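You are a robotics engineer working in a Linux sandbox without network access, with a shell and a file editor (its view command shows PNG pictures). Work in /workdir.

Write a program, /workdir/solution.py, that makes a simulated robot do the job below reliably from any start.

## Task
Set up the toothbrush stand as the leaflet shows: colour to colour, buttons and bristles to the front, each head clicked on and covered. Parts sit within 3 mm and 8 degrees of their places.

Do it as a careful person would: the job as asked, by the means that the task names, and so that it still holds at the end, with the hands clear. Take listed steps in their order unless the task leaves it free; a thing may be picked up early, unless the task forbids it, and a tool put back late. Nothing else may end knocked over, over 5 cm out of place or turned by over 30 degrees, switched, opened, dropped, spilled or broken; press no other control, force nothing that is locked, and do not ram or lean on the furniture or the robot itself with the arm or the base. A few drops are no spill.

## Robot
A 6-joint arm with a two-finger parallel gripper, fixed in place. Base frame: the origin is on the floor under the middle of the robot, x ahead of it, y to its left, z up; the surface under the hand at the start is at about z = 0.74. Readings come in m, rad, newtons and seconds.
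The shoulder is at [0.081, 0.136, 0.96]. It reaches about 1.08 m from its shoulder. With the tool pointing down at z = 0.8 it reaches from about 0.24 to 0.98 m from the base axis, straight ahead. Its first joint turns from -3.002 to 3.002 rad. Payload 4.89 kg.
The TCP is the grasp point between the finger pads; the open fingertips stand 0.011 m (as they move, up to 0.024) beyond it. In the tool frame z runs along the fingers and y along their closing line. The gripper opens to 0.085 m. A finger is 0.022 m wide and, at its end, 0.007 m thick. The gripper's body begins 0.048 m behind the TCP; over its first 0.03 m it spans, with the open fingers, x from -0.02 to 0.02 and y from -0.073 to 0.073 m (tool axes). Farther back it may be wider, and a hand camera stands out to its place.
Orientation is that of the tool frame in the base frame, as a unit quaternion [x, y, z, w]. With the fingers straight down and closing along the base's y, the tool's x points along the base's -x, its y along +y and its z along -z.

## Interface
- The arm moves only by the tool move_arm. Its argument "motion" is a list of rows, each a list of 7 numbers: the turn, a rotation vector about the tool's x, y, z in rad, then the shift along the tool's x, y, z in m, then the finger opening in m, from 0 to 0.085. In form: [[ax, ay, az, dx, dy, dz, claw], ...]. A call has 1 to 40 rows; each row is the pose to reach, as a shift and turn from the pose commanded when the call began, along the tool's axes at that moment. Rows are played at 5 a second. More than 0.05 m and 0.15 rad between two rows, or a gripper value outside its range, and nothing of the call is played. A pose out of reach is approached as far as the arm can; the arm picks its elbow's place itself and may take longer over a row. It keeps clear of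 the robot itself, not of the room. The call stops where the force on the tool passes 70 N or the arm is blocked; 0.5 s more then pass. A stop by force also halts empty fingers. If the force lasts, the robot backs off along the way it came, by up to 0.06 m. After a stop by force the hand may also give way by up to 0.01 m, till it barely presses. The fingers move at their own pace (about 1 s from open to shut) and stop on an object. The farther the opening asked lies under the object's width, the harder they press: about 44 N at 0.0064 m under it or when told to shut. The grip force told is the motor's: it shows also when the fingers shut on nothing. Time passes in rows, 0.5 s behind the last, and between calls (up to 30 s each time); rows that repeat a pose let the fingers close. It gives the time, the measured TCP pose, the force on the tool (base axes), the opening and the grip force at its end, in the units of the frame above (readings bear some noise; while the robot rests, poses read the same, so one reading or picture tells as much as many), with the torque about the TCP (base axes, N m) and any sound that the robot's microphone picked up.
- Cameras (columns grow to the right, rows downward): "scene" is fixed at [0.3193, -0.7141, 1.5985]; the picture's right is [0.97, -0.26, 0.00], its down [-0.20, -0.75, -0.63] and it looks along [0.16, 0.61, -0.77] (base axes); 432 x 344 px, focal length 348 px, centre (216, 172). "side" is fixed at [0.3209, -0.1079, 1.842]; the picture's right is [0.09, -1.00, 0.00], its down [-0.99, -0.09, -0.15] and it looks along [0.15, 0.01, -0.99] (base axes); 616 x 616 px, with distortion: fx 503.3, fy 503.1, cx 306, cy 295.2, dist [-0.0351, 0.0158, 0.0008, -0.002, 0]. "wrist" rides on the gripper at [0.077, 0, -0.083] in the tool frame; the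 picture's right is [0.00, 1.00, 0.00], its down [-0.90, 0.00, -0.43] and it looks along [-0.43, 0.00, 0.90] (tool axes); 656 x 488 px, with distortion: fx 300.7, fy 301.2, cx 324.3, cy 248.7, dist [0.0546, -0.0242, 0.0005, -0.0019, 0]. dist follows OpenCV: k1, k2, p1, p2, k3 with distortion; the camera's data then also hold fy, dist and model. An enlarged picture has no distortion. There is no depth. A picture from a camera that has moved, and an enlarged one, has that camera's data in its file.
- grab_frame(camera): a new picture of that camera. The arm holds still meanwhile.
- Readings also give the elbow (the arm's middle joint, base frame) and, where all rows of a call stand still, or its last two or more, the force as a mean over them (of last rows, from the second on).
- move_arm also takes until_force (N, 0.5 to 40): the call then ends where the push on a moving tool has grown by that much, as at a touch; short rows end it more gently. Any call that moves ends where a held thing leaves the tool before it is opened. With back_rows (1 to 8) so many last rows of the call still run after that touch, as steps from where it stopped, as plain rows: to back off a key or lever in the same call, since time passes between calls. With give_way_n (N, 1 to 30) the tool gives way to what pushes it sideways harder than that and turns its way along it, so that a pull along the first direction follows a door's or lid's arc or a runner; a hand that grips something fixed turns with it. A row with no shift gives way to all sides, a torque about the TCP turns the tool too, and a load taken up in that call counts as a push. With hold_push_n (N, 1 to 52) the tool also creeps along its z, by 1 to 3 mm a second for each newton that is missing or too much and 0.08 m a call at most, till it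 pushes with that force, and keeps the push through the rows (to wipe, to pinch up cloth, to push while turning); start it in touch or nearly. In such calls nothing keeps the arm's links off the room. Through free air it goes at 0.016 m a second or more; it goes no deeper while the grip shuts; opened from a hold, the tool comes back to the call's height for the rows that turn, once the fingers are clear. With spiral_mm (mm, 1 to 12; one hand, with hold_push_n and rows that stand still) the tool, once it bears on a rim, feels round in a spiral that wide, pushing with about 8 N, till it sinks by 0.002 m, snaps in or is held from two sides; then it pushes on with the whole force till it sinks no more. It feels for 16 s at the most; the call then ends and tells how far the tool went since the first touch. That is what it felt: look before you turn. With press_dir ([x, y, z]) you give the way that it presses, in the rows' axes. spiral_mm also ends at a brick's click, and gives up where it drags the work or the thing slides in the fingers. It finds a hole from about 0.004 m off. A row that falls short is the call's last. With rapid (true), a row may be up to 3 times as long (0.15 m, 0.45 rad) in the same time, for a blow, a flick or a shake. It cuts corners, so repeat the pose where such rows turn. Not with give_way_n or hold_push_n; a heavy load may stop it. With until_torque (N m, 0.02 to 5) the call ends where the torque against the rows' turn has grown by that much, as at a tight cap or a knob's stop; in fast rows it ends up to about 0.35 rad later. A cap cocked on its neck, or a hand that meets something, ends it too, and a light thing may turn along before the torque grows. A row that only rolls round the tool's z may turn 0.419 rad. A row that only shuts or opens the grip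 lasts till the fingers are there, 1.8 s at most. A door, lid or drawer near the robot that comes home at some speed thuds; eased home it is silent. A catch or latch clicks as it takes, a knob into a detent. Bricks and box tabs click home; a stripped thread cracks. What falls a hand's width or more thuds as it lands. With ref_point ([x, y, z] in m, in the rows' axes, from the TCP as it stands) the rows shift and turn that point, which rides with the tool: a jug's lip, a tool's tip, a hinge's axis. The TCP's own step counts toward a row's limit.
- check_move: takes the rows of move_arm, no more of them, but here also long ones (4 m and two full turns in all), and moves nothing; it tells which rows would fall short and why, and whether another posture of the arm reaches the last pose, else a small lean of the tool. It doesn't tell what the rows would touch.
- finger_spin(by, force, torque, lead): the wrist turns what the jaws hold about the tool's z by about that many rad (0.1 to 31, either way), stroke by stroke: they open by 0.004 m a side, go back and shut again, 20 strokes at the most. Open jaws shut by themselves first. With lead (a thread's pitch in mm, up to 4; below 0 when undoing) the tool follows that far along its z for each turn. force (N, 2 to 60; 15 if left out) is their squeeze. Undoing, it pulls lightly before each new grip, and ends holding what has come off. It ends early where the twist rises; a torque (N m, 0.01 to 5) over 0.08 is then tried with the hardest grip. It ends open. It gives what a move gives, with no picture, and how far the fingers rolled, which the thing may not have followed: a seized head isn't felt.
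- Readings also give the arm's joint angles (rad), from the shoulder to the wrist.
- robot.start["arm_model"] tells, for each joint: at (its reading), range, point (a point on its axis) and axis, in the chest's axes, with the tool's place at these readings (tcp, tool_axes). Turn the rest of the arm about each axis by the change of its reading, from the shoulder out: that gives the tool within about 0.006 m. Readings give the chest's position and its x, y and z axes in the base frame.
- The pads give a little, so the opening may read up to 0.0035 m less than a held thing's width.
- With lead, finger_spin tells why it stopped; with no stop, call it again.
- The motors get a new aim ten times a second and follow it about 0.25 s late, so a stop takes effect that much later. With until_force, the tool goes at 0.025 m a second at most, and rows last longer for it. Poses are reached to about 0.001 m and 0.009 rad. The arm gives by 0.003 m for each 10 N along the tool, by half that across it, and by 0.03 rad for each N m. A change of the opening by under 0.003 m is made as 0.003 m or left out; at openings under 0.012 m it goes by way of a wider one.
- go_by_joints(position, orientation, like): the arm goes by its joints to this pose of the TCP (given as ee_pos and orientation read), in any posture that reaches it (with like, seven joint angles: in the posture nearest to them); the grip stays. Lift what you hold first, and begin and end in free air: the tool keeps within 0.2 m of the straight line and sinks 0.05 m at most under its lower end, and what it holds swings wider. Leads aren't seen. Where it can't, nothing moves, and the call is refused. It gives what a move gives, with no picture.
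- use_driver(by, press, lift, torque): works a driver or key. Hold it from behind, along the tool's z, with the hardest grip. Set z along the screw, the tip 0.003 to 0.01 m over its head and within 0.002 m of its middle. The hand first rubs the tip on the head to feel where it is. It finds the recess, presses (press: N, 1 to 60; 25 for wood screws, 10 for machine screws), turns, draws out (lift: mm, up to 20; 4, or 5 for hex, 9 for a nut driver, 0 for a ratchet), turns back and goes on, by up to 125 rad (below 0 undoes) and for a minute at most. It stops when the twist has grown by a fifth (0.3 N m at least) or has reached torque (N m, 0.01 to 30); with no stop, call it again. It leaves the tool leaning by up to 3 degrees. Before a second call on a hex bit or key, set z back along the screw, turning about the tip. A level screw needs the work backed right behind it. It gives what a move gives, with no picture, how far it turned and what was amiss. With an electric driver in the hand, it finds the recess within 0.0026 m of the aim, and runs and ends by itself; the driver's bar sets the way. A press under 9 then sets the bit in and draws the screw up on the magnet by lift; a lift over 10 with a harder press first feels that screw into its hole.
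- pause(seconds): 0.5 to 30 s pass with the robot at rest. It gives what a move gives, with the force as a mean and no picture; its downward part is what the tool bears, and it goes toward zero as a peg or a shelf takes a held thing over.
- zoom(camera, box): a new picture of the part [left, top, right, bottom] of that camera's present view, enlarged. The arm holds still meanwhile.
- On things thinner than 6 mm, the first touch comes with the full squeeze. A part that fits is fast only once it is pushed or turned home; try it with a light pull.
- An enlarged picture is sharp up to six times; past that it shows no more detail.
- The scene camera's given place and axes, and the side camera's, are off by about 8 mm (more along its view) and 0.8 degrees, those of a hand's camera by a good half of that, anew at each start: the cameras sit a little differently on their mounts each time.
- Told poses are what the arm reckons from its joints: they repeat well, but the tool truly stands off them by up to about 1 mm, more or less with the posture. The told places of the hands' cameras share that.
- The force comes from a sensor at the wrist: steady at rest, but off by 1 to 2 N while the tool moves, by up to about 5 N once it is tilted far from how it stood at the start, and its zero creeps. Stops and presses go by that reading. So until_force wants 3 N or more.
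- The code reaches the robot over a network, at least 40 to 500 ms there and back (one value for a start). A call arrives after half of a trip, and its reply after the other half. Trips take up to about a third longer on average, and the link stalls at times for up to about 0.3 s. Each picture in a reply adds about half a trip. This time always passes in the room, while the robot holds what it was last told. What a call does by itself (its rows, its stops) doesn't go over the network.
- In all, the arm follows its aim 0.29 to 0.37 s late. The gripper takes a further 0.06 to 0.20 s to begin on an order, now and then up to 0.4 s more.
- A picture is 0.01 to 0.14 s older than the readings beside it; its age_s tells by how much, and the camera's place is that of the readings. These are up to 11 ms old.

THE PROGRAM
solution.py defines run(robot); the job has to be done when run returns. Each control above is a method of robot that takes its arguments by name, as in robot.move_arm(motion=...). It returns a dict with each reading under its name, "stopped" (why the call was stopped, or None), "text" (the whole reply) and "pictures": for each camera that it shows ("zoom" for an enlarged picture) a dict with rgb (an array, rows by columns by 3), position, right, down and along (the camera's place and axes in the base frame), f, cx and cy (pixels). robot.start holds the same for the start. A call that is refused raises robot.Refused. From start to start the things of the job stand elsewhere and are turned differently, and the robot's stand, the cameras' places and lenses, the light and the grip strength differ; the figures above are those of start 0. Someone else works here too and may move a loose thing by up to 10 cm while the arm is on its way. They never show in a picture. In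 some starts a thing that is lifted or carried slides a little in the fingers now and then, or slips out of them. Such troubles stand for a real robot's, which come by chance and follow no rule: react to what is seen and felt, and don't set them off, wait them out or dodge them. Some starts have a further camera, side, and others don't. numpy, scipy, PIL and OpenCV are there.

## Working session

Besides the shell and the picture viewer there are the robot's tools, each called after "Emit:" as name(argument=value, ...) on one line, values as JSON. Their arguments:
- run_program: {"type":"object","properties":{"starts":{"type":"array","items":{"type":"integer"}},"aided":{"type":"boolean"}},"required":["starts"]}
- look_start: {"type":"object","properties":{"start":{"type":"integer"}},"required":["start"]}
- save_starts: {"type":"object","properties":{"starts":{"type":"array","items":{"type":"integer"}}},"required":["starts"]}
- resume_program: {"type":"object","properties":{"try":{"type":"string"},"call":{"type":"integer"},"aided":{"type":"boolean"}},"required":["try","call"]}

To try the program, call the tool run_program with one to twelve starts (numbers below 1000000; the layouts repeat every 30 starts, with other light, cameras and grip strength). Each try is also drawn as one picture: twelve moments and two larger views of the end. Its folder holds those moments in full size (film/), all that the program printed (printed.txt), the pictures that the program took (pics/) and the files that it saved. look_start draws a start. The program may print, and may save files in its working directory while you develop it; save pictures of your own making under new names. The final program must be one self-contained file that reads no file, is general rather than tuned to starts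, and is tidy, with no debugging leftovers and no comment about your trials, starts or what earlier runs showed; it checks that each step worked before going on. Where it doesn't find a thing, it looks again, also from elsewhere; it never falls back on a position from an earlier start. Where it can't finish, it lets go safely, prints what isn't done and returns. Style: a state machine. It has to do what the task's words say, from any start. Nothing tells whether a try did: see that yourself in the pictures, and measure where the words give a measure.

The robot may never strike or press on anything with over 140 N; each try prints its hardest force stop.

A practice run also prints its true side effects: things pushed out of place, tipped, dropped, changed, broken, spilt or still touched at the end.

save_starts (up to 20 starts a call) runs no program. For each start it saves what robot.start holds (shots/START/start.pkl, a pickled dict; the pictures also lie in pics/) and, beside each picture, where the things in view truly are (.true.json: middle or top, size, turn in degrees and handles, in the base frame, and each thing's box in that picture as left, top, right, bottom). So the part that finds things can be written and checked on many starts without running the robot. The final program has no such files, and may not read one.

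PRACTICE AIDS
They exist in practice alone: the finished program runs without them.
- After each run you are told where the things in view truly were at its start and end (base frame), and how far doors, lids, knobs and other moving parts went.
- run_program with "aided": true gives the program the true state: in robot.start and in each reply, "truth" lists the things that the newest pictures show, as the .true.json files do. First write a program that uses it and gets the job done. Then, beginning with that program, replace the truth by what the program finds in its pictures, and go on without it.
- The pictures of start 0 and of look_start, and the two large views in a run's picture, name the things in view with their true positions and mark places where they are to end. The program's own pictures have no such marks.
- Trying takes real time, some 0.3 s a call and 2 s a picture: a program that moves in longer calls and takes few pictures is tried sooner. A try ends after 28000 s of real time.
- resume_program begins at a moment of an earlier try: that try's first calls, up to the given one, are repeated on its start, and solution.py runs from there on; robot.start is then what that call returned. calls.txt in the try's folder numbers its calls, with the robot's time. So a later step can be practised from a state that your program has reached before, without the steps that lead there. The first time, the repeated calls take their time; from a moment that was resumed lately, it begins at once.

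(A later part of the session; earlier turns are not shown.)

Emit:
run_program(starts=[66,68,69,70,72,76], aided=true)

```text
start 66: the program ran to its end; ended at 453 s after 203 calls; force stops 0; side effects: dental floss on the floor; picture: runs/024_start66/film.png
truly, at the start (base frame, m): toothbrush stand middle [0.559, 0.011, 0.754], turned -100.0 degrees; red toothbrush handle middle [0.398, 0.165, 0.818], turned -72.0 degrees; head cover middle [0.518, -0.23, 0.756], turned -82.0 degrees; yellow toothbrush handle middle [0.524, 0.213, 0.818], turned -134.0 degrees; head cover middle [0.582, -0.272, 0.756], turned -116.0 degrees; green toothbrush handle middle [0.596, 0.323, 0.818], turned -64.0 degrees; head cover middle [0.416, -0.263, 0.756], turned -99.0 degrees; blue toothbrush handle middle [0.432, 0.103, 0.818], turned -101.0 degrees; head cover middle [0.437, -0.41, 0.756], turned -127.0 degrees; rinse cup middle [0.809, 0.242, 0.779], turned 115.0 degrees; toothpaste tube middle [0.689, 0.178, 0.8], turned 93.0 degrees; floss pot middle [0.52, -0.367, 0.764], turned 96.0 degrees; rinse cup middle [0.615, -0.376, 0.779], turned 6.0 degrees; red brush head middle [0.717, -0.184, 0.786], turned -102.0 degrees; yellow brush head middle [0.735, -0.098, 0.786], turned -102.0 degrees; green brush head middle [0.708, -0.227, 0.786], turned -102.0 degrees
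truly, at the end (base frame, m): toothbrush stand middle [0.559, 0.011, 0.754], turned -100.0 degrees; red toothbrush handle middle [0.427, 0.385, 0.754], turned -8.0 degrees; head cover middle [0.518, -0.23, 0.756], turned -82.0 degrees; yellow toothbrush handle middle [0.55, 0.307, 0.754], turned 141.0 degrees; head cover middle [0.582, -0.272, 0.756], turned -116.0 degrees; green toothbrush handle middle [0.765, -0.422, 0.754], turned -77.0 degrees; head cover middle [0.416, -0.263, 0.756], turned -99.0 degrees; blue toothbrush handle middle [0.543, -0.434, 0.818], turned -103.0 degrees; head cover middle [0.437, -0.41, 0.756], turned -127.0 degrees; rinse cup middle [0.485, 0.537, 0.779], turned 5.0 degrees; toothpaste tube middle [0.527, -0.602, 0.752], turned 111.0 degrees; floss pot middle [-0.095, -0.675, 0.018], turned -173.0 degrees; rinse cup middle [0.629, -0.114, 0.026], turned -63.0 degrees; red brush head middle [0.717, -0.184, 0.786], turned -102.0 degrees; yellow brush head middle [0.735, -0.098, 0.786], turned -102.0 degrees; green brush head middle [0.708, -0.227, 0.786], turned -102.0 degrees
inspect: the green handle can't be made out where it seemed to be
pictures 62 real 418 s

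start 68: the program ran to its end; ended at 417 s after 184 calls; force stops 0; side effects: dental yellow on the floor; dental paste was dropped, not set down; dental blue was dropped, not set down; dental red was dropped, not set down; picture: runs/024_start68/film.png
truly, at the start (base frame, m): toothbrush stand middle [0.621, -0.038, 0.754], turned -86.0 degrees; red toothbrush handle middle [0.636, 0.206, 0.818], turned -60.0 degrees; head cover middle [0.64, -0.264, 0.756], turned -60.0 degrees; yellow toothbrush handle middle [0.779, 0.115, 0.818], turned -130.0 degrees; head cover middle [0.559, -0.278, 0.756], turned 11.0 degrees; green toothbrush handle middle [0.583, 0.264, 0.818], turned -95.0 degrees; head cover middle [0.678, -0.213, 0.756], turned 88.0 degrees; blue toothbrush handle middle [0.511, 0.116, 0.818], turned -108.0 degrees; head cover middle [0.652, -0.371, 0.756], turned -93.0 degrees; rinse cup middle [0.787, 0.024, 0.779], turned -35.0 degrees; toothpaste tube middle [0.721, 0.197, 0.8], turned -5.0 degrees; floss pot middle [0.502, -0.193, 0.764], turned -8.0 degrees; rinse cup middle [0.884, -0.378, 0.779], turned -15.0 degrees; red brush head middle [0.789, -0.297, 0.786], turned -72.0 degrees; yellow brush head middle [0.761, -0.213, 0.786], turned -72.0 degrees; green brush head middle [0.802, -0.339, 0.786], turned -72.0 degrees
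truly, at the end (base frame, m): toothbrush stand middle [0.621, -0.038, 0.754], turned -86.0 degrees; red toothbrush handle middle [0.747, 0.499, 0.754], turned -23.0 degrees; head cover middle [0.64, -0.264, 0.756], turned -60.0 degrees; yellow toothbrush handle middle [0.411, -0.462, 0.014], turned 102.0 degrees; head cover middle [0.559, -0.278, 0.756], turned 11.0 degrees; green toothbrush handle middle [0.683, 0.302, 0.754], turned -164.0 degrees; head cover middle [0.678, -0.213, 0.756], turned 88.0 degrees; blue toothbrush handle middle [0.629, -0.416, 0.754], turned -62.0 degrees; head cover middle [0.652, -0.371, 0.756], turned -93.0 degrees; rinse cup middle [1.028, 1.149, 0.026], turned -38.0 degrees; toothpaste tube middle [0.739, 0.196, 0.752], turned 2.0 degrees; floss pot middle [0.544, -0.629, 0.758], turned 135.0 degrees; rinse cup middle [0.521, 0.468, 0.779], turned -27.0 degrees; red brush head middle [0.789, -0.297, 0.786], turned -72.0 degrees; yellow brush head middle [0.761, -0.213, 0.786], turned -72.0 degrees; green brush head middle [0.802, -0.339, 0.786], turned -72.0 degrees
grasp: the fingers didn't shut on the cup
pictures 55 real 372 s

start 69: the program ran to its end; ended at 346 s after 153 calls; force stops 0; side effects: dental paste was dropped, not set down; dental red was dropped, not set down; dental blue was dropped, not set down; picture: runs/024_start69/film.png
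truly, at the start (base frame, m): toothbrush stand middle [0.705, -0.108, 0.754], turned -87.0 degrees; red toothbrush handle middle [0.707, 0.154, 0.818], turned -110.0 degrees; head cover middle [0.599, -0.251, 0.756], turned -113.0 degrees; yellow toothbrush handle middle [0.759, 0.1, 0.818], turned -123.0 degrees; head cover middle [0.67, -0.335, 0.756], turned -120.0 degrees; green toothbrush handle middle [0.635, 0.194, 0.818], turned -78.0 degrees; head cover middle [0.585, -0.348, 0.756], turned -97.0 degrees; blue toothbrush handle middle [0.64, 0.133, 0.818], turned -134.0 degrees; head cover middle [0.655, -0.41, 0.756], turned 6.0 degrees; rinse cup middle [0.758, 0.264, 0.779], turned 166.0 degrees; toothpaste tube middle [0.679, 0.284, 0.8], turned 16.0 degrees; floss pot middle [0.8, -0.412, 0.764], turned -77.0 degrees; rinse cup middle [0.674, -0.605, 0.779], turned 105.0 degrees; red brush head middle [0.736, -0.434, 0.786], turned -94.0 degrees; yellow brush head middle [0.742, -0.346, 0.786], turned -94.0 degrees; green brush head middle [0.732, -0.478, 0.786], turned -94.0 degrees
truly, at the end (base frame, m): toothbrush stand middle [0.705, -0.108, 0.754], turned -87.0 degrees; red toothbrush handle middle [0.732, -0.363, 0.766], turned -48.0 degrees; head cover middle [0.599, -0.251, 0.756], turned -113.0 degrees; yellow toothbrush handle middle [0.561, -0.439, 0.754], turned -119.0 degrees; head cover middle [0.679, -0.278, 0.756], turned -125.0 degrees; green toothbrush handle middle [0.564, 0.378, 0.818], turned -79.0 degrees; head cover middle [0.585, -0.348, 0.756], turned -97.0 degrees; blue toothbrush handle middle [0.596, 0.362, 0.754], turned -50.0 degrees; head cover middle [0.762, -0.528, 0.756], turned 72.0 degrees; rinse cup middle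 [1.006, 0.728, 0.026], turned 141.0 degrees; toothpaste tube middle [0.641, 0.329, 0.752], turned -37.0 degrees; floss pot middle [0.57, -0.53, 0.764], turned -89.0 degrees; rinse cup middle [0.623, 0.481, 0.779], turned 104.0 degrees; red brush head middle [0.736, -0.434, 0.786], turned -94.0 degrees; yellow brush head middle [0.743, -0.346, 0.786], turned -75.0 degrees; green brush head middle [0.732, -0.478, 0.786], turned -94.0 degrees
pictures 42 real 312 s

start 70: the program ran to its end; ended at 359 s after 153 calls; force stops 0; side effects: dental blue on the floor; picture: runs/024_start70/film.png
truly, at the start (base frame, m): toothbrush stand middle [0.644, -0.01, 0.754], turned -87.0 degrees; red toothbrush handle middle [0.486, 0.232, 0.818], turned -82.0 degrees; head cover middle [0.568, -0.218, 0.756], turned -91.0 degrees; yellow toothbrush handle middle [0.671, 0.222, 0.818], turned -123.0 degrees; head cover middle [0.454, -0.126, 0.756], turned -124.0 degrees; green toothbrush handle middle [0.596, 0.243, 0.818], turned -82.0 degrees; head cover middle [0.523, -0.209, 0.756], turned -58.0 degrees; blue toothbrush handle middle [0.477, 0.15, 0.818], turned -131.0 degrees; head cover middle [0.607, -0.394, 0.756], turned 174.0 degrees; rinse cup middle [0.47, 0.071, 0.779], turned 97.0 degrees; toothpaste tube middle [0.445, 0.342, 0.8], turned -87.0 degrees; floss pot middle [0.627, -0.465, 0.764], turned -115.0 degrees; rinse cup middle [0.747, -0.328, 0.779], turned 38.0 degrees; red brush head middle [0.823, -0.272, 0.786], turned -89.0 degrees; yellow brush head middle [0.822, -0.184, 0.786], turned -89.0 degrees; green brush head middle [0.824, -0.316, 0.786], turned -89.0 degrees
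truly, at the end (base frame, m): toothbrush stand middle [0.644, -0.01, 0.754], turned -87.0 degrees; red toothbrush handle middle [0.684, 0.399, 0.818], turned -82.0 degrees; head cover middle [0.568, -0.218, 0.756], turned -91.0 degrees; yellow toothbrush handle middle [0.467, -0.356, 0.754], turned 158.0 degrees; head cover middle [0.454, -0.126, 0.756], turned -124.0 degrees; green toothbrush handle middle [0.711, -0.218, 0.754], turned -14.0 degrees; head cover middle [0.523, -0.209, 0.756], turned -58.0 degrees; blue toothbrush handle middle [0.066, 0.368, 0.014], turned -84.0 degrees; head cover middle [0.607, -0.394, 0.756], turned 174.0 degrees; rinse cup middle [0.398, 0.488, 0.039], turned 45.0 degrees; toothpaste tube middle [0.51, 0.377, 0.752], turned 100.0 degrees; floss pot middle [0.491, -0.56, 0.764], turned -116.0 degrees; rinse cup middle [0.587, 0.594, 0.779], turned 44.0 degrees; red brush head middle [0.823, -0.272, 0.786], turned -89.0 degrees; yellow brush head middle [0.822, -0.184, 0.786], turned -89.0 degrees; green brush head middle [0.824, -0.316, 0.786], turned -89.0 degrees
pictures 42 real 330 s

start 72: the program ran to its end; ended at 358 s after 149 calls; force stops 0; side effects: dental red on the floor; dental yellow on the floor; dental green on the floor; dental paste on the floor; dental floss on the floor; dental paste was dropped, not set down; picture: runs/024_start72/film.png
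truly, at the start (base frame, m): toothbrush stand middle [0.639, 0.0, 0.754], turned -91.0 degrees; red toothbrush handle middle [0.54, 0.269, 0.818], turned -85.0 degrees; head cover middle [0.528, -0.164, 0.756], turned -64.0 degrees; yellow toothbrush handle middle [0.753, 0.099, 0.818], turned -121.0 degrees; head cover middle [0.611, -0.288, 0.756], turned -82.0 degrees; green toothbrush handle middle [0.756, 0.22, 0.818], turned -42.0 degrees; head cover middle [0.61, -0.347, 0.756], turned -26.0 degrees; blue toothbrush handle middle [0.498, 0.202, 0.818], turned -98.0 degrees; head cover middle [0.497, -0.379, 0.756], turned -91.0 degrees; rinse cup middle [0.627, 0.296, 0.779], turned -131.0 degrees; toothpaste tube middle [0.814, 0.306, 0.8], turned -33.0 degrees; floss pot middle [0.525, -0.044, 0.764], turned -57.0 degrees; rinse cup middle [0.729, -0.437, 0.779], turned 126.0 degrees; red brush head middle [0.76, -0.297, 0.786], turned -127.0 degrees; yellow brush head middle [0.813, -0.227, 0.786], turned -127.0 degrees; green brush head middle [0.733, -0.332, 0.786], turned -127.0 degrees
truly, at the end (base frame, m): toothbrush stand middle [0.639, 0.0, 0.754], turned -91.0 degrees; red toothbrush handle middle [-1.326, 0.618, 0.014], turned 162.0 degrees; head cover middle [0.528, -0.164, 0.756], turned -64.0 degrees; yellow toothbrush handle middle [0.326, -0.774, 0.014], turned -48.0 degrees; head cover middle [0.611, -0.288, 0.756], turned -82.0 degrees; green toothbrush handle middle [0.265, -0.656, 0.014], turned -77.0 degrees; head cover middle [0.61, -0.347, 0.756], turned -26.0 degrees; blue toothbrush handle middle [0.579, -0.598, 0.818], turned -94.0 degrees; head cover middle [0.511, -0.208, 0.756], turned 76.0 degrees; rinse cup middle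 [0.564, 0.586, 0.779], turned -132.0 degrees; toothpaste tube middle [0.699, -0.767, 0.012], turned -8.0 degrees; floss pot middle [0.989, -0.798, 0.018], turned 58.0 degrees; rinse cup middle [1.051, -0.509, 0.026], turned 144.0 degrees; red brush head middle [0.76, -0.297, 0.786], turned -127.0 degrees; yellow brush head middle [0.813, -0.227, 0.786], turned -127.0 degrees; green brush head middle [0.733, -0.332, 0.786], turned -127.0 degrees
pictures 40 real 335 s

start 76: the program ran to its end; ended at 368 s after 153 calls; force stops 0; side effects: dental cup on the floor; dental floss on the floor; picture: runs/024_start76/film.png
truly, at the start (base frame, m): toothbrush stand middle [0.592, -0.023, 0.754], turned -85.0 degrees; red toothbrush handle middle [0.608, 0.173, 0.818], turned -112.0 degrees; head cover middle [0.456, -0.132, 0.756], turned -27.0 degrees; yellow toothbrush handle middle [0.479, 0.032, 0.818], turned -99.0 degrees; head cover middle [0.427, -0.23, 0.756], turned -109.0 degrees; green toothbrush handle middle [0.509, 0.281, 0.818], turned -92.0 degrees; head cover middle [0.527, -0.381, 0.756], turned -75.0 degrees; blue toothbrush handle middle [0.447, 0.124, 0.818], turned -127.0 degrees; head cover middle [0.427, -0.41, 0.756], turned 4.0 degrees; rinse cup middle [0.662, 0.297, 0.779], turned 29.0 degrees; toothpaste tube middle [0.492, 0.216, 0.8], turned -34.0 degrees; floss pot middle [0.546, -0.32, 0.764], turned -82.0 degrees; rinse cup middle [0.441, -0.502, 0.779], turned -73.0 degrees; red brush head middle [0.626, -0.294, 0.786], turned -80.0 degrees; yellow brush head middle [0.61, -0.207, 0.786], turned -80.0 degrees; green brush head middle [0.634, -0.337, 0.786], turned -80.0 degrees
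truly, at the end (base frame, m): toothbrush stand middle [0.592, -0.023, 0.754], turned -85.0 degrees; red toothbrush handle middle [0.621, 0.411, 0.754], turned -32.0 degrees; head cover middle [0.456, -0.132, 0.756], turned -27.0 degrees; yellow toothbrush handle middle [0.776, -0.471, 0.754], turned -95.0 degrees; head cover middle [0.427, -0.23, 0.756], turned -109.0 degrees; green toothbrush handle middle [0.464, 0.198, 0.754], turned -171.0 degrees; head cover middle [0.527, -0.381, 0.756], turned -75.0 degrees; blue toothbrush handle middle [0.399, 0.386, 0.818], turned -114.0 degrees; head cover middle [0.427, -0.41, 0.756], turned 4.0 degrees; rinse cup middle [0.414, 0.548, 0.779], turned 29.0 degrees; toothpaste tube middle [0.509, -0.603, 0.752], turned -44.0 degrees; floss pot middle [-0.045, -0.256, 0.018], turned -124.0 degrees; rinse cup middle [0.741, -0.829, 0.039], turned -180.0 degrees; red brush head middle [0.626, -0.294, 0.786], turned -80.0 degrees; yellow brush head middle [0.61, -0.207, 0.786], turned -80.0 degrees; green brush head middle [0.634, -0.337, 0.786], turned -80.0 degrees
pictures 42 real 345 s
```

```bash
cd /workdir && grep -h "FLY" runs/024_*/dbg.txt | cut -d' ' -f3- | sort -k2,3 -k1,1; grep -h TROUBLE runs/024_*/dbg.txt | head
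```

```text
cup 0.0300 0.0150 free 0.25 dist 0.024 tilt 0 z 0.78
cup 0.0300 0.0150 free 0.27 dist 0.048 tilt 0 z 0.78
cup 0.0300 0.0150 free 0.29 dist 0.021 tilt 0 z 0.78
floss 0.0300 0.0150 free 0.15 dist 0.020 tilt 0 z 0.76
floss 0.0300 0.0150 free 0.21 dist 0.030 tilt 0 z 0.76
floss 0.0300 0.0150 free 0.24 dist 0.041 tilt 90 z 0.76
handle 0.0300 0.0150 free 0.07 dist 0.013 tilt 0 z 0.82
handle 0.0300 0.0150 free 0.11 dist 0.038 tilt 90 z 0.75
handle 0.0300 0.0150 free 0.15 dist 0.035 tilt 90 z 0.75
handle 0.0300 0.0150 free 0.15 dist 0.050 tilt 90 z 0.75
handle 0.0300 0.0150 free 0.20 dist 2.214 tilt 90 z 0.01
handle 0.0300 0.0150 free 0.21 dist 0.049 tilt 90 z 0.75
cup 0.0300 0.0400 free 0.15 dist 0.035 tilt 0 z 0.78
cup 0.0300 0.0400 free 0.23 dist 0.044 tilt 0 z 0.78
cup 0.0300 0.0400 free 0.26 dist 0.063 tilt 0 z 0.78
handle 0.0300 0.0400 free 0.06 dist 0.031 tilt 90 z 0.75
handle 0.0300 0.0400 free 0.13 dist 0.007 tilt 90 z 0.75
handle 0.0300 0.0400 free 0.14 dist 0.050 tilt 0 z 0.82
handle 0.0300 0.0400 free 0.14 dist 0.119 tilt 90 z 0.01
handle 0.0300 0.0400 free 0.15 dist 0.053 tilt 0 z 0.82
handle 0.0300 0.0400 free 0.20 dist 0.050 tilt 0 z 0.82
tube 0.0300 0.0400 free 0.20 dist 0.019 tilt 95 z 0.75
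tube 0.0300 0.0400 free 0.20 dist 0.245 tilt 95 z 0.01
tube 0.0300 0.0400 free 0.22 dist 0.033 tilt 95 z 0.75
cup 0.1900 0.0150 free 0.17 dist 0.179 tilt 87 z 0.77
cup 0.1900 0.0150 free 0.23 dist 0.173 tilt 0 z 0.04
cup 0.1900 0.0150 free 0.25 dist 0.782 tilt 87 z 0.03
floss 0.1900 0.0150 free 0.20 dist 0.504 tilt 90 z 0.02
floss 0.1900 0.0150 free 0.20 dist 0.748 tilt 90 z 0.02
floss 0.1900 0.0150 free 0.21 dist 0.636 tilt 90 z 0.02
handle 0.1900 0.0150 free 0.07 dist 0.175 tilt 81 z 0.77
handle 0.1900 0.0150 free 0.15 dist 0.123 tilt 90 z 0.75
handle 0.1900 0.0150 free 0.16 dist 0.011 tilt 0 z 0.82
handle 0.1900 0.0150 free 0.18 dist 0.118 tilt 90 z 0.75
handle 0.1900 0.0150 free 0.19 dist 0.136 tilt 90 z 0.75
handle 0.1900 0.0150 free 0.20 dist 0.273 tilt 90 z 0.01
cup 0.1900 0.0400 free 0.20 dist 0.510 tilt 87 z 0.03
cup 0.1900 0.0400 free 0.20 dist 0.527 tilt 87 z 0.03
cup 0.1900 0.0400 free 0.22 dist 0.320 tilt 180 z 0.04
handle 0.1900 0.0400 free 0.06 dist 0.088 tilt 90 z 0.75
handle 0.1900 0.0400 free 0.12 dist 0.428 tilt 90 z 0.01
handle 0.1900 0.0400 free 0.13 dist 0.182 tilt 90 z 0.75
handle 0.1900 0.0400 free 0.14 dist 0.113 tilt 90 z 0.75
handle 0.1900 0.0400 free 0.14 dist 0.147 tilt 90 z 0.75
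handle 0.1900 0.0400 free 0.20 dist 0.275 tilt 90 z 0.01
tube 0.1900 0.0400 free 0.09 dist 0.078 tilt 95 z 0.75
tube 0.1900 0.0400 free 0.14 dist 0.157 tilt 95 z 0.75
tube 0.1900 0.0400 free 0.17 dist 0.163 tilt 95 z 0.75
[126] !! TROUBLE INSPECT the green handle can't be made out where it seemed to be
[43] !! TROUBLE GRASP the fingers didn't shut on the cup
```

```bash
cd /workdir && ls && wc -l dev/p*.py
```

```text
dev
mont.py
pics
runs
shots
solution.py
start0
   318 dev/p1_model.py
   614 dev/p2_vision.py
   246 dev/p3_arm.py
   282 dev/p4_world.py
   224 dev/p5_plan.py
   498 dev/p6_job.py
     7 dev/pics.py
    33 dev/prof.py
  2222 total
```

```bash
cd /workdir && cat dev/p1_*.py
```

```text
"""Sets up the toothbrush stand: cups, floss pot and tube, handles, heads, covers.

The wrist camera finds the parts by colour and shape, is calibrated on the stand, and
measures each part on the table, in the fingers and in its place. Job is the state machine.
Lengths are in metres and angles in radians. A part's frame has its origin in the middle of
its foot, z along its axis and its front (button, bristles) towards -y; so has the stand's.
"""
from dataclasses import dataclass, field
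from enum import Enum, auto
from functools import cached_property, lru_cache
from itertools import product

import cv2
import numpy as np
from scipy.ndimage import map_coordinates, maximum_filter, minimum_filter, uniform_filter1d
from scipy.optimize import least_squares
from scipy.spatial.transform import Rotation

UP, FRONT = np.array([0.0, 0.0, 1.0]), np.array([0.0, -1.0, 0.0])
rad = np.radians


# ------------------------------------------------------------------ poses

def wrap(angle, period=2 * np.pi):
    return (angle + period / 2) % period - period / 2


def rotation(vector):
    return Rotation.from_rotvec(vector).as_matrix()


def turn_of(matrix):
    return Rotation.from_matrix(matrix).as_rotvec()


def about_z(angle):
    c, s = np.cos(angle), np.sin(angle)
    return np.array([[c, -s, 0], [s, c, 0], [0, 0, 1.0]])


def heading(vector):
    return float(np.arctan2(vector[1], vector[0]))


def unit(vector):
    return vector / (np.linalg.norm(vector, axis=-1, keepdims=True) + 1e-12)


def apart(a, b):
    """The level distance between points."""
    return np.linalg.norm(np.asarray(a)[..., :2] - np.asarray(b)[..., :2], axis=-1)


class Pose:
    """A frame: place t and axes R. pose(points) maps out of it, pose @ other chains frames."""

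    def __init__(self, t, R=None):
        self.t = np.array(t, float)
        self.R = np.eye(3) if R is None else np.array(R, float)

    def __call__(self, points):
        return np.asarray(points) @ self.R.T + self.t

    def __matmul__(self, other):
        return Pose(self(other.t), self.R @ other.R)

    def inverse(self):
        return Pose(-self.t @ self.R, self.R.T)

    def shifted(self, offset):
        return Pose(self.t + offset, self.R)

    def at_height(self, z):
        return Pose([self.t[0], self.t[1], z], self.R)

    def spun(self, angle):
        """Turned about its own z."""
        return Pose(self.t, self.R @ about_z(angle))

    def swung(self, angle, pivot):
        """Turned about the plumb line through pivot."""
        return Pose(pivot + about_z(angle) @ (self.t - pivot), about_z(angle) @ self.R)

    def towards(self, other, share):
        return Pose(self.t + share * (other.t - self.t), self.R @ rotation(share * turn_of(self.R.T @ other.R)))

    @property
    def yaw(self):
        return heading(self.R[:, 0])

    @property
    def lean(self):
        return float(np.arccos(np.clip(self.R[2, 2], -1, 1)))


def upright(x, y, z, yaw=0.0):
    return Pose([x, y, z], about_z(yaw))


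# ------------------------------------------------------------------ the things

COLOURS = ("red", "yellow", "green", "blue")
LABELS = COLOURS + ("teal", "purple", "orange", "white", "wood")
WHITE, WOOD = LABELS.index("white"), LABELS.index("wood")

TABLE_Z = 0.74
STAND_HALF = np.array([0.125, 0.065])
STAND_TOP, STAND_FLOOR = 0.028, 0.008
RING_X = dict(zip(COLOURS, (-0.084, -0.028, 0.028, 0.084)))
RING_Y, RING_RADIUS, RING_INNER, BACK_Y = -0.037, 0.022, 0.0165, 0.030
RACK_TOP = 0.010
HANDLE_TOP, SHAFT_TOP, HEAD_TOP = 0.135, 0.157, 0.072
COVER_SEAT = 0.0415
COVER_BACK = 0.0012  # a head's top edge lies behind its axis, and a cover hangs level only over that edge
LEAFLET_WIDTH, LEAFLET_LENGTH, LEAFLET_SLOPE = 0.42, 0.297, rad(60)


def ring(z, rx, ry=None, count=48):
    a = np.linspace(0, 2 * np.pi, count, endpoint=False)
    return np.c_[rx * np.cos(a), (rx if ry is None else ry) * np.sin(a), np.full(count, z)]


class Shape:
    """A part as a stack of sections (z, half width, half depth, colour up to the next one).

    skin: coloured points on the surface; hulls: convex pieces as (points, z range whose outline
    is a true edge); circles: further edges (z, radius, seen all round from above 1, below -1, never 0);
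    details: small hulls that only give edges, with the side they show from, if they sit on one.
    """

    def __init__(self, sections, hulls, circles=(), spacing=0.006, details=()):
        self.sections = np.array([s[:3] for s in sections])
        self.height, self.radius = self.sections[-1, 0], self.sections[:, 1].max()
        self.points = np.vstack([ring(*s, 16) for s in self.sections] + [hull for hull, _, _ in details])
        self.length = self.points[:, 2].max()
        self.hulls = [(np.vstack([ring(*s) for s in self.sections[a:b + 1]]), span) for a, b, span in hulls]
        self.circles, self.details = circles, details
        points, normals, labels = [], [], []
        for low, high in zip(sections, sections[1:]):
            if low[3] is None:
                continue
            levels = max(1, round((high[0] - low[0]) / spacing))
            for k in (np.arange(levels) + 0.5) / levels:
                z, rx, ry = np.array(low[:3]) * (1 - k) + np.array(high[:3]) * k
                points.append(ring(z, rx, ry, 16))
                normals.append(unit(ring(0, ry, rx, 16)))
                labels += [LABELS.index(low[3])] * 16
        z, rx, ry, colour = sections[-1]
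        if colour:
            for k, count in ((0.3, 8), (0.75, 16)):
                points.append(ring(z, rx * k, ry * k, count))
                normals.append(np.tile(UP, (count, 1)))
                labels += [LABELS.index(colour)] * count
        self.skin, self.normals, self.labels = np.vstack(points), np.vstack(normals), np.array(labels)
        self.colour = next((l for l in labels if l != WHITE), WHITE)
        self.middle = np.array([0, 0, self.height / 2])
        on_side = min(rad(np.arange(80, 100, 0.5)), key=lambda lean: self.resting(0, 0, 0, lean)(0.8 * self.middle)[2])
        self.leans = (0.0, on_side, np.pi) if self.height < 4 * self.radius else (0.0, on_side)

    def resting(self, x, y, support, lean=0.0, yaw=0.0):
        """The pose with its middle over x, y in which it rests on a top of that height."""
        return self.set_on(about_z(yaw) @ rotation([lean, 0, 0]), x, y, support)

    def set_on(self, axes, x, y, support):
        middle = axes @ self.middle
        return Pose([x - middle[0], y - middle[1], support - (self.points @ axes[2]).min()], axes)


def round_shape(profile, *rest):
    return Shape([(z, r, r, c) for z, r, c in profile], *rest)


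def box(x, y, z):
    return np.array(list(product(x, y, z)), float)


def handle_shape(c):
    shaft = np.vstack([ring(HANDLE_TOP, .0024), ring(SHAFT_TOP - .0008, .0024)])
    return round_shape([(0, .0134, None), (.001, .014, c), (.045, .014, c), (.060, .014, c), (.096, .014, c),
                        (.1245, .0127, c), (HANDLE_TOP, .009, c)], [(0, 2, (0, .044)), (2, 6, (.061, 1))],
                       [(HANDLE_TOP, .009, 1), (0, .0134, -1)], 0.009, [(shaft, (.138, 1), None)])


def head_shape(c):
    neck = np.vstack([ring(.023, .0056), ring(.034, .0037)])
    plate = box((-.0053, .0053), (.0018, .0062), (.049, .071))
    return Shape([(0, .0075, .0075, c), (.006, .0075, .0075, c), (.013, .0071, .0071, c), (.023, .0056, .0056, "white"),
                  (.034, .0037, .0037, "white"), (.050, .0032, .0032, None), (.0501, .0052, .0066, "white"),
                  (HEAD_TOP, .0052, .0066, None)], [(0, 3, (0, .0225))], [(.023, .0056, 0), (0, .0075, -1)], 0.005,
                 [(neck, (.025, .033), None), (plate, (.054, 1), FRONT)])


CUP = round_shape([(0, .0234, None), (.001, .0239, "teal"), (.022, .024, "teal"), (.078, .0279, "teal")],
                  [(0, 2, (0, .021)), (2, 3, (.023, 1))], [(.078, .0279, 1), (.078, .0259, 1), (0, .0234, -1)], 0.011)
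FLOSS = round_shape([(0, .0174, None), (.001, .0178, "white"), (.0216, .018, "orange"), (.033, .018, None),
                     (.037, .018, "orange"), (.046, .018, None), (.048, .016, "orange")], [(0, 6, (0, 1))],
                    [(.0216, .018, 0), (.048, .016, 1), (0, .0174, -1)])
TUBE = Shape([(0, .0158, .0158, "green"), (.020, .0158, .0158, None), (.026, .0158, .0158, "white"),
              (.060, .018, .0131, "white"), (.075, .01925, .01, "white"), (.090, .0205, .0069, "white"),
              (.105, .02175, .0037, "white"), (.120, .023, .0006, None)],
             [(0, 1, (0, .019)), (2, 3, (.027, .059)), (3, 4, (.0605, .0745)), (4, 5, (.0755, .0895)),
              (5, 6, (.0905, .1045)), (6, 7, (.1055, 1))], [(.0255, .0158, 0)], 0.006)
COVER = round_shape([(0, .0124, "purple"), (.0308, .0124, None), (.0328, .0104, "purple")], [(0, 2, (0, 1))],
                    [(.0308, .0124, 0), (.0328, .0104, 1), (0, .0124, -1), (0, .0108, -1)])
BUCKET = round_shape([(0, .05, "green"), (.12, .068, "green")], [(0, 1, (0, 1))], (), 0.02)


@dataclass(eq=False)
class Part:
    """One of the things to fit, and what is known of it. doubtful: it may rest otherwise than it seemed."""
    kind: str
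    shape: Shape
    colour: str = ""
    pose: Pose = None
    yaw_known: bool = False
    doubtful: bool = False
    slot: "Slot" = None

    @property
    def name(self):
        return f"{self.colour} {self.kind}".strip()

    @property
    def period(self):
        """The turn about its axis after which it looks the same; 0 for a round part."""
        return {"handle": 2 * np.pi, "head": 2 * np.pi, "tube": np.pi}.get(self.kind, 0)

    @property
    def fallen(self):
        return self.pose.lean > rad(30)

    @property
    def middle(self):
        return self.pose(self.shape.middle)

    @property
    def support(self):
        """The height of what it rests on."""
        return self.pose(self.shape.points)[:, 2].min()


@dataclass(eq=False)
class Slot:
    """A place of the leaflet: offset is the part's foot from that of the stand, or of the base's part.

    seated: the part was felt to go home.
    """
    name: str
    kind: str
    colour: str
    offset: tuple
    base: "Slot" = None
    part: Part = None
    tries: int = 0
    seated: bool = False
    done: bool = False

    @property
    def depth(self):
        """How far the part sinks from where it first can touch."""
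        return {"head": SHAFT_TOP - HANDLE_TOP, "cover": HEAD_TOP - COVER_SEAT}.get(self.kind, STAND_TOP - STAND_FLOOR)

    def rests_on(self, other):
        return self.base is not None and (self.base is other or self.base.rests_on(other))


def make_parts():
    parts = [Part("handle", handle_shape(c), c) for c in COLOURS]
    parts += [Part("cup", CUP), Part("cup", CUP), Part("tube", TUBE), Part("floss", FLOSS)]
    return parts + [Part("cover", COVER) for _ in COLOURS] + [Part("head", head_shape(c), c) for c in COLOURS]


def make_slots():
    """The places in the leaflet's order."""
    back = [Slot(name, name.split()[-1], "", (x, BACK_Y, STAND_FLOOR))
            for name, x in (("left cup", -0.088), ("right cup", 0.088), ("floss", 0.025), ("tube", -0.025))]
    handles = [Slot(f"{c} handle", "handle", c, (RING_X[c], RING_Y, STAND_FLOOR)) for c in COLOURS]
    heads = [Slot(f"{s.colour} head", "head", s.colour, (0, 0, HANDLE_TOP), s) for s in handles]
    covers = [Slot(f"cover on the {s.name}", "cover", "", (0, COVER_BACK, COVER_SEAT), s) for s in heads]
    return back + handles + heads + covers


# ------------------------------------------------------------------ the hand's shape

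def fingertip(opening):
    """How far the fingertips stand beyond the TCP."""
    return 0.024 - 0.0572 + np.sqrt(0.0572 ** 2 - (opening / 2 - 0.006) ** 2)


def finger_blocks(opening):
    """Fingers, links and palm as convex blocks between rectangles (x0, x1, y0, y1, z), tool frame."""
    h, e = opening / 2, fingertip(opening)
    blocks = [[(-.02, .02, -.03, .03, -.048), (-.025, .025, -.04, .04, -.08)]]
    for s in (-1, 1):
        blocks.append([(-.011, .011, s * h, s * (h + .008), e), (-.011, .011, s * h, s * (h + .014), e - .012)])
        blocks.append([(-.011, .011, s * h, s * (h + .014), e - .012), (-.011, .011, s * h, s * (h + .015), e - .038)])
        blocks.append([(-.015, .015, s * h, s * (h + .031), e - .038), (-.02, .02, s * .008, s * max(.063, h + .031), -.056)])
        blocks.append([(-.02, .02, s * .008, s * max(.063, h + .031), -.056), (-.02, .02, s * .008, s * .07, -.08)])
    return blocks


def block_points(block, spacing):
    low, high = np.array(block)
    counts = [2 + int(abs(d) / spacing) for d in (high[1] - high[0], high[3] - high[2], high[4] - low[4])]
    u, v, w = (g.ravel() for g in np.meshgrid(*[np.linspace(0, 1, n) for n in counts]))
    r = low + np.outer(w, high - low)
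    return np.c_[r[:, 0] + u * (r[:, 1] - r[:, 0]), r[:, 2] + v * (r[:, 3] - r[:, 2]), r[:, 4]]


@lru_cache
def hand_points(opening):
    """Points that fill the fingers, the body, the camera and the box behind it."""
    rear = [[(.056, .106, -.022, .022, -.071), (.03, .106, -.022, .022, -.12)],
            [(-.06, -.02, -.022, .022, -.076), (-.06, -.02, -.022, .022, -.12)]]
    points = [block_points(b, 0.011) for b in finger_blocks(opening) + rear]
    return np.vstack(points + [ring(z, 0.04, count=20) for z in np.arange(-0.09, -0.21, -0.02)])
```

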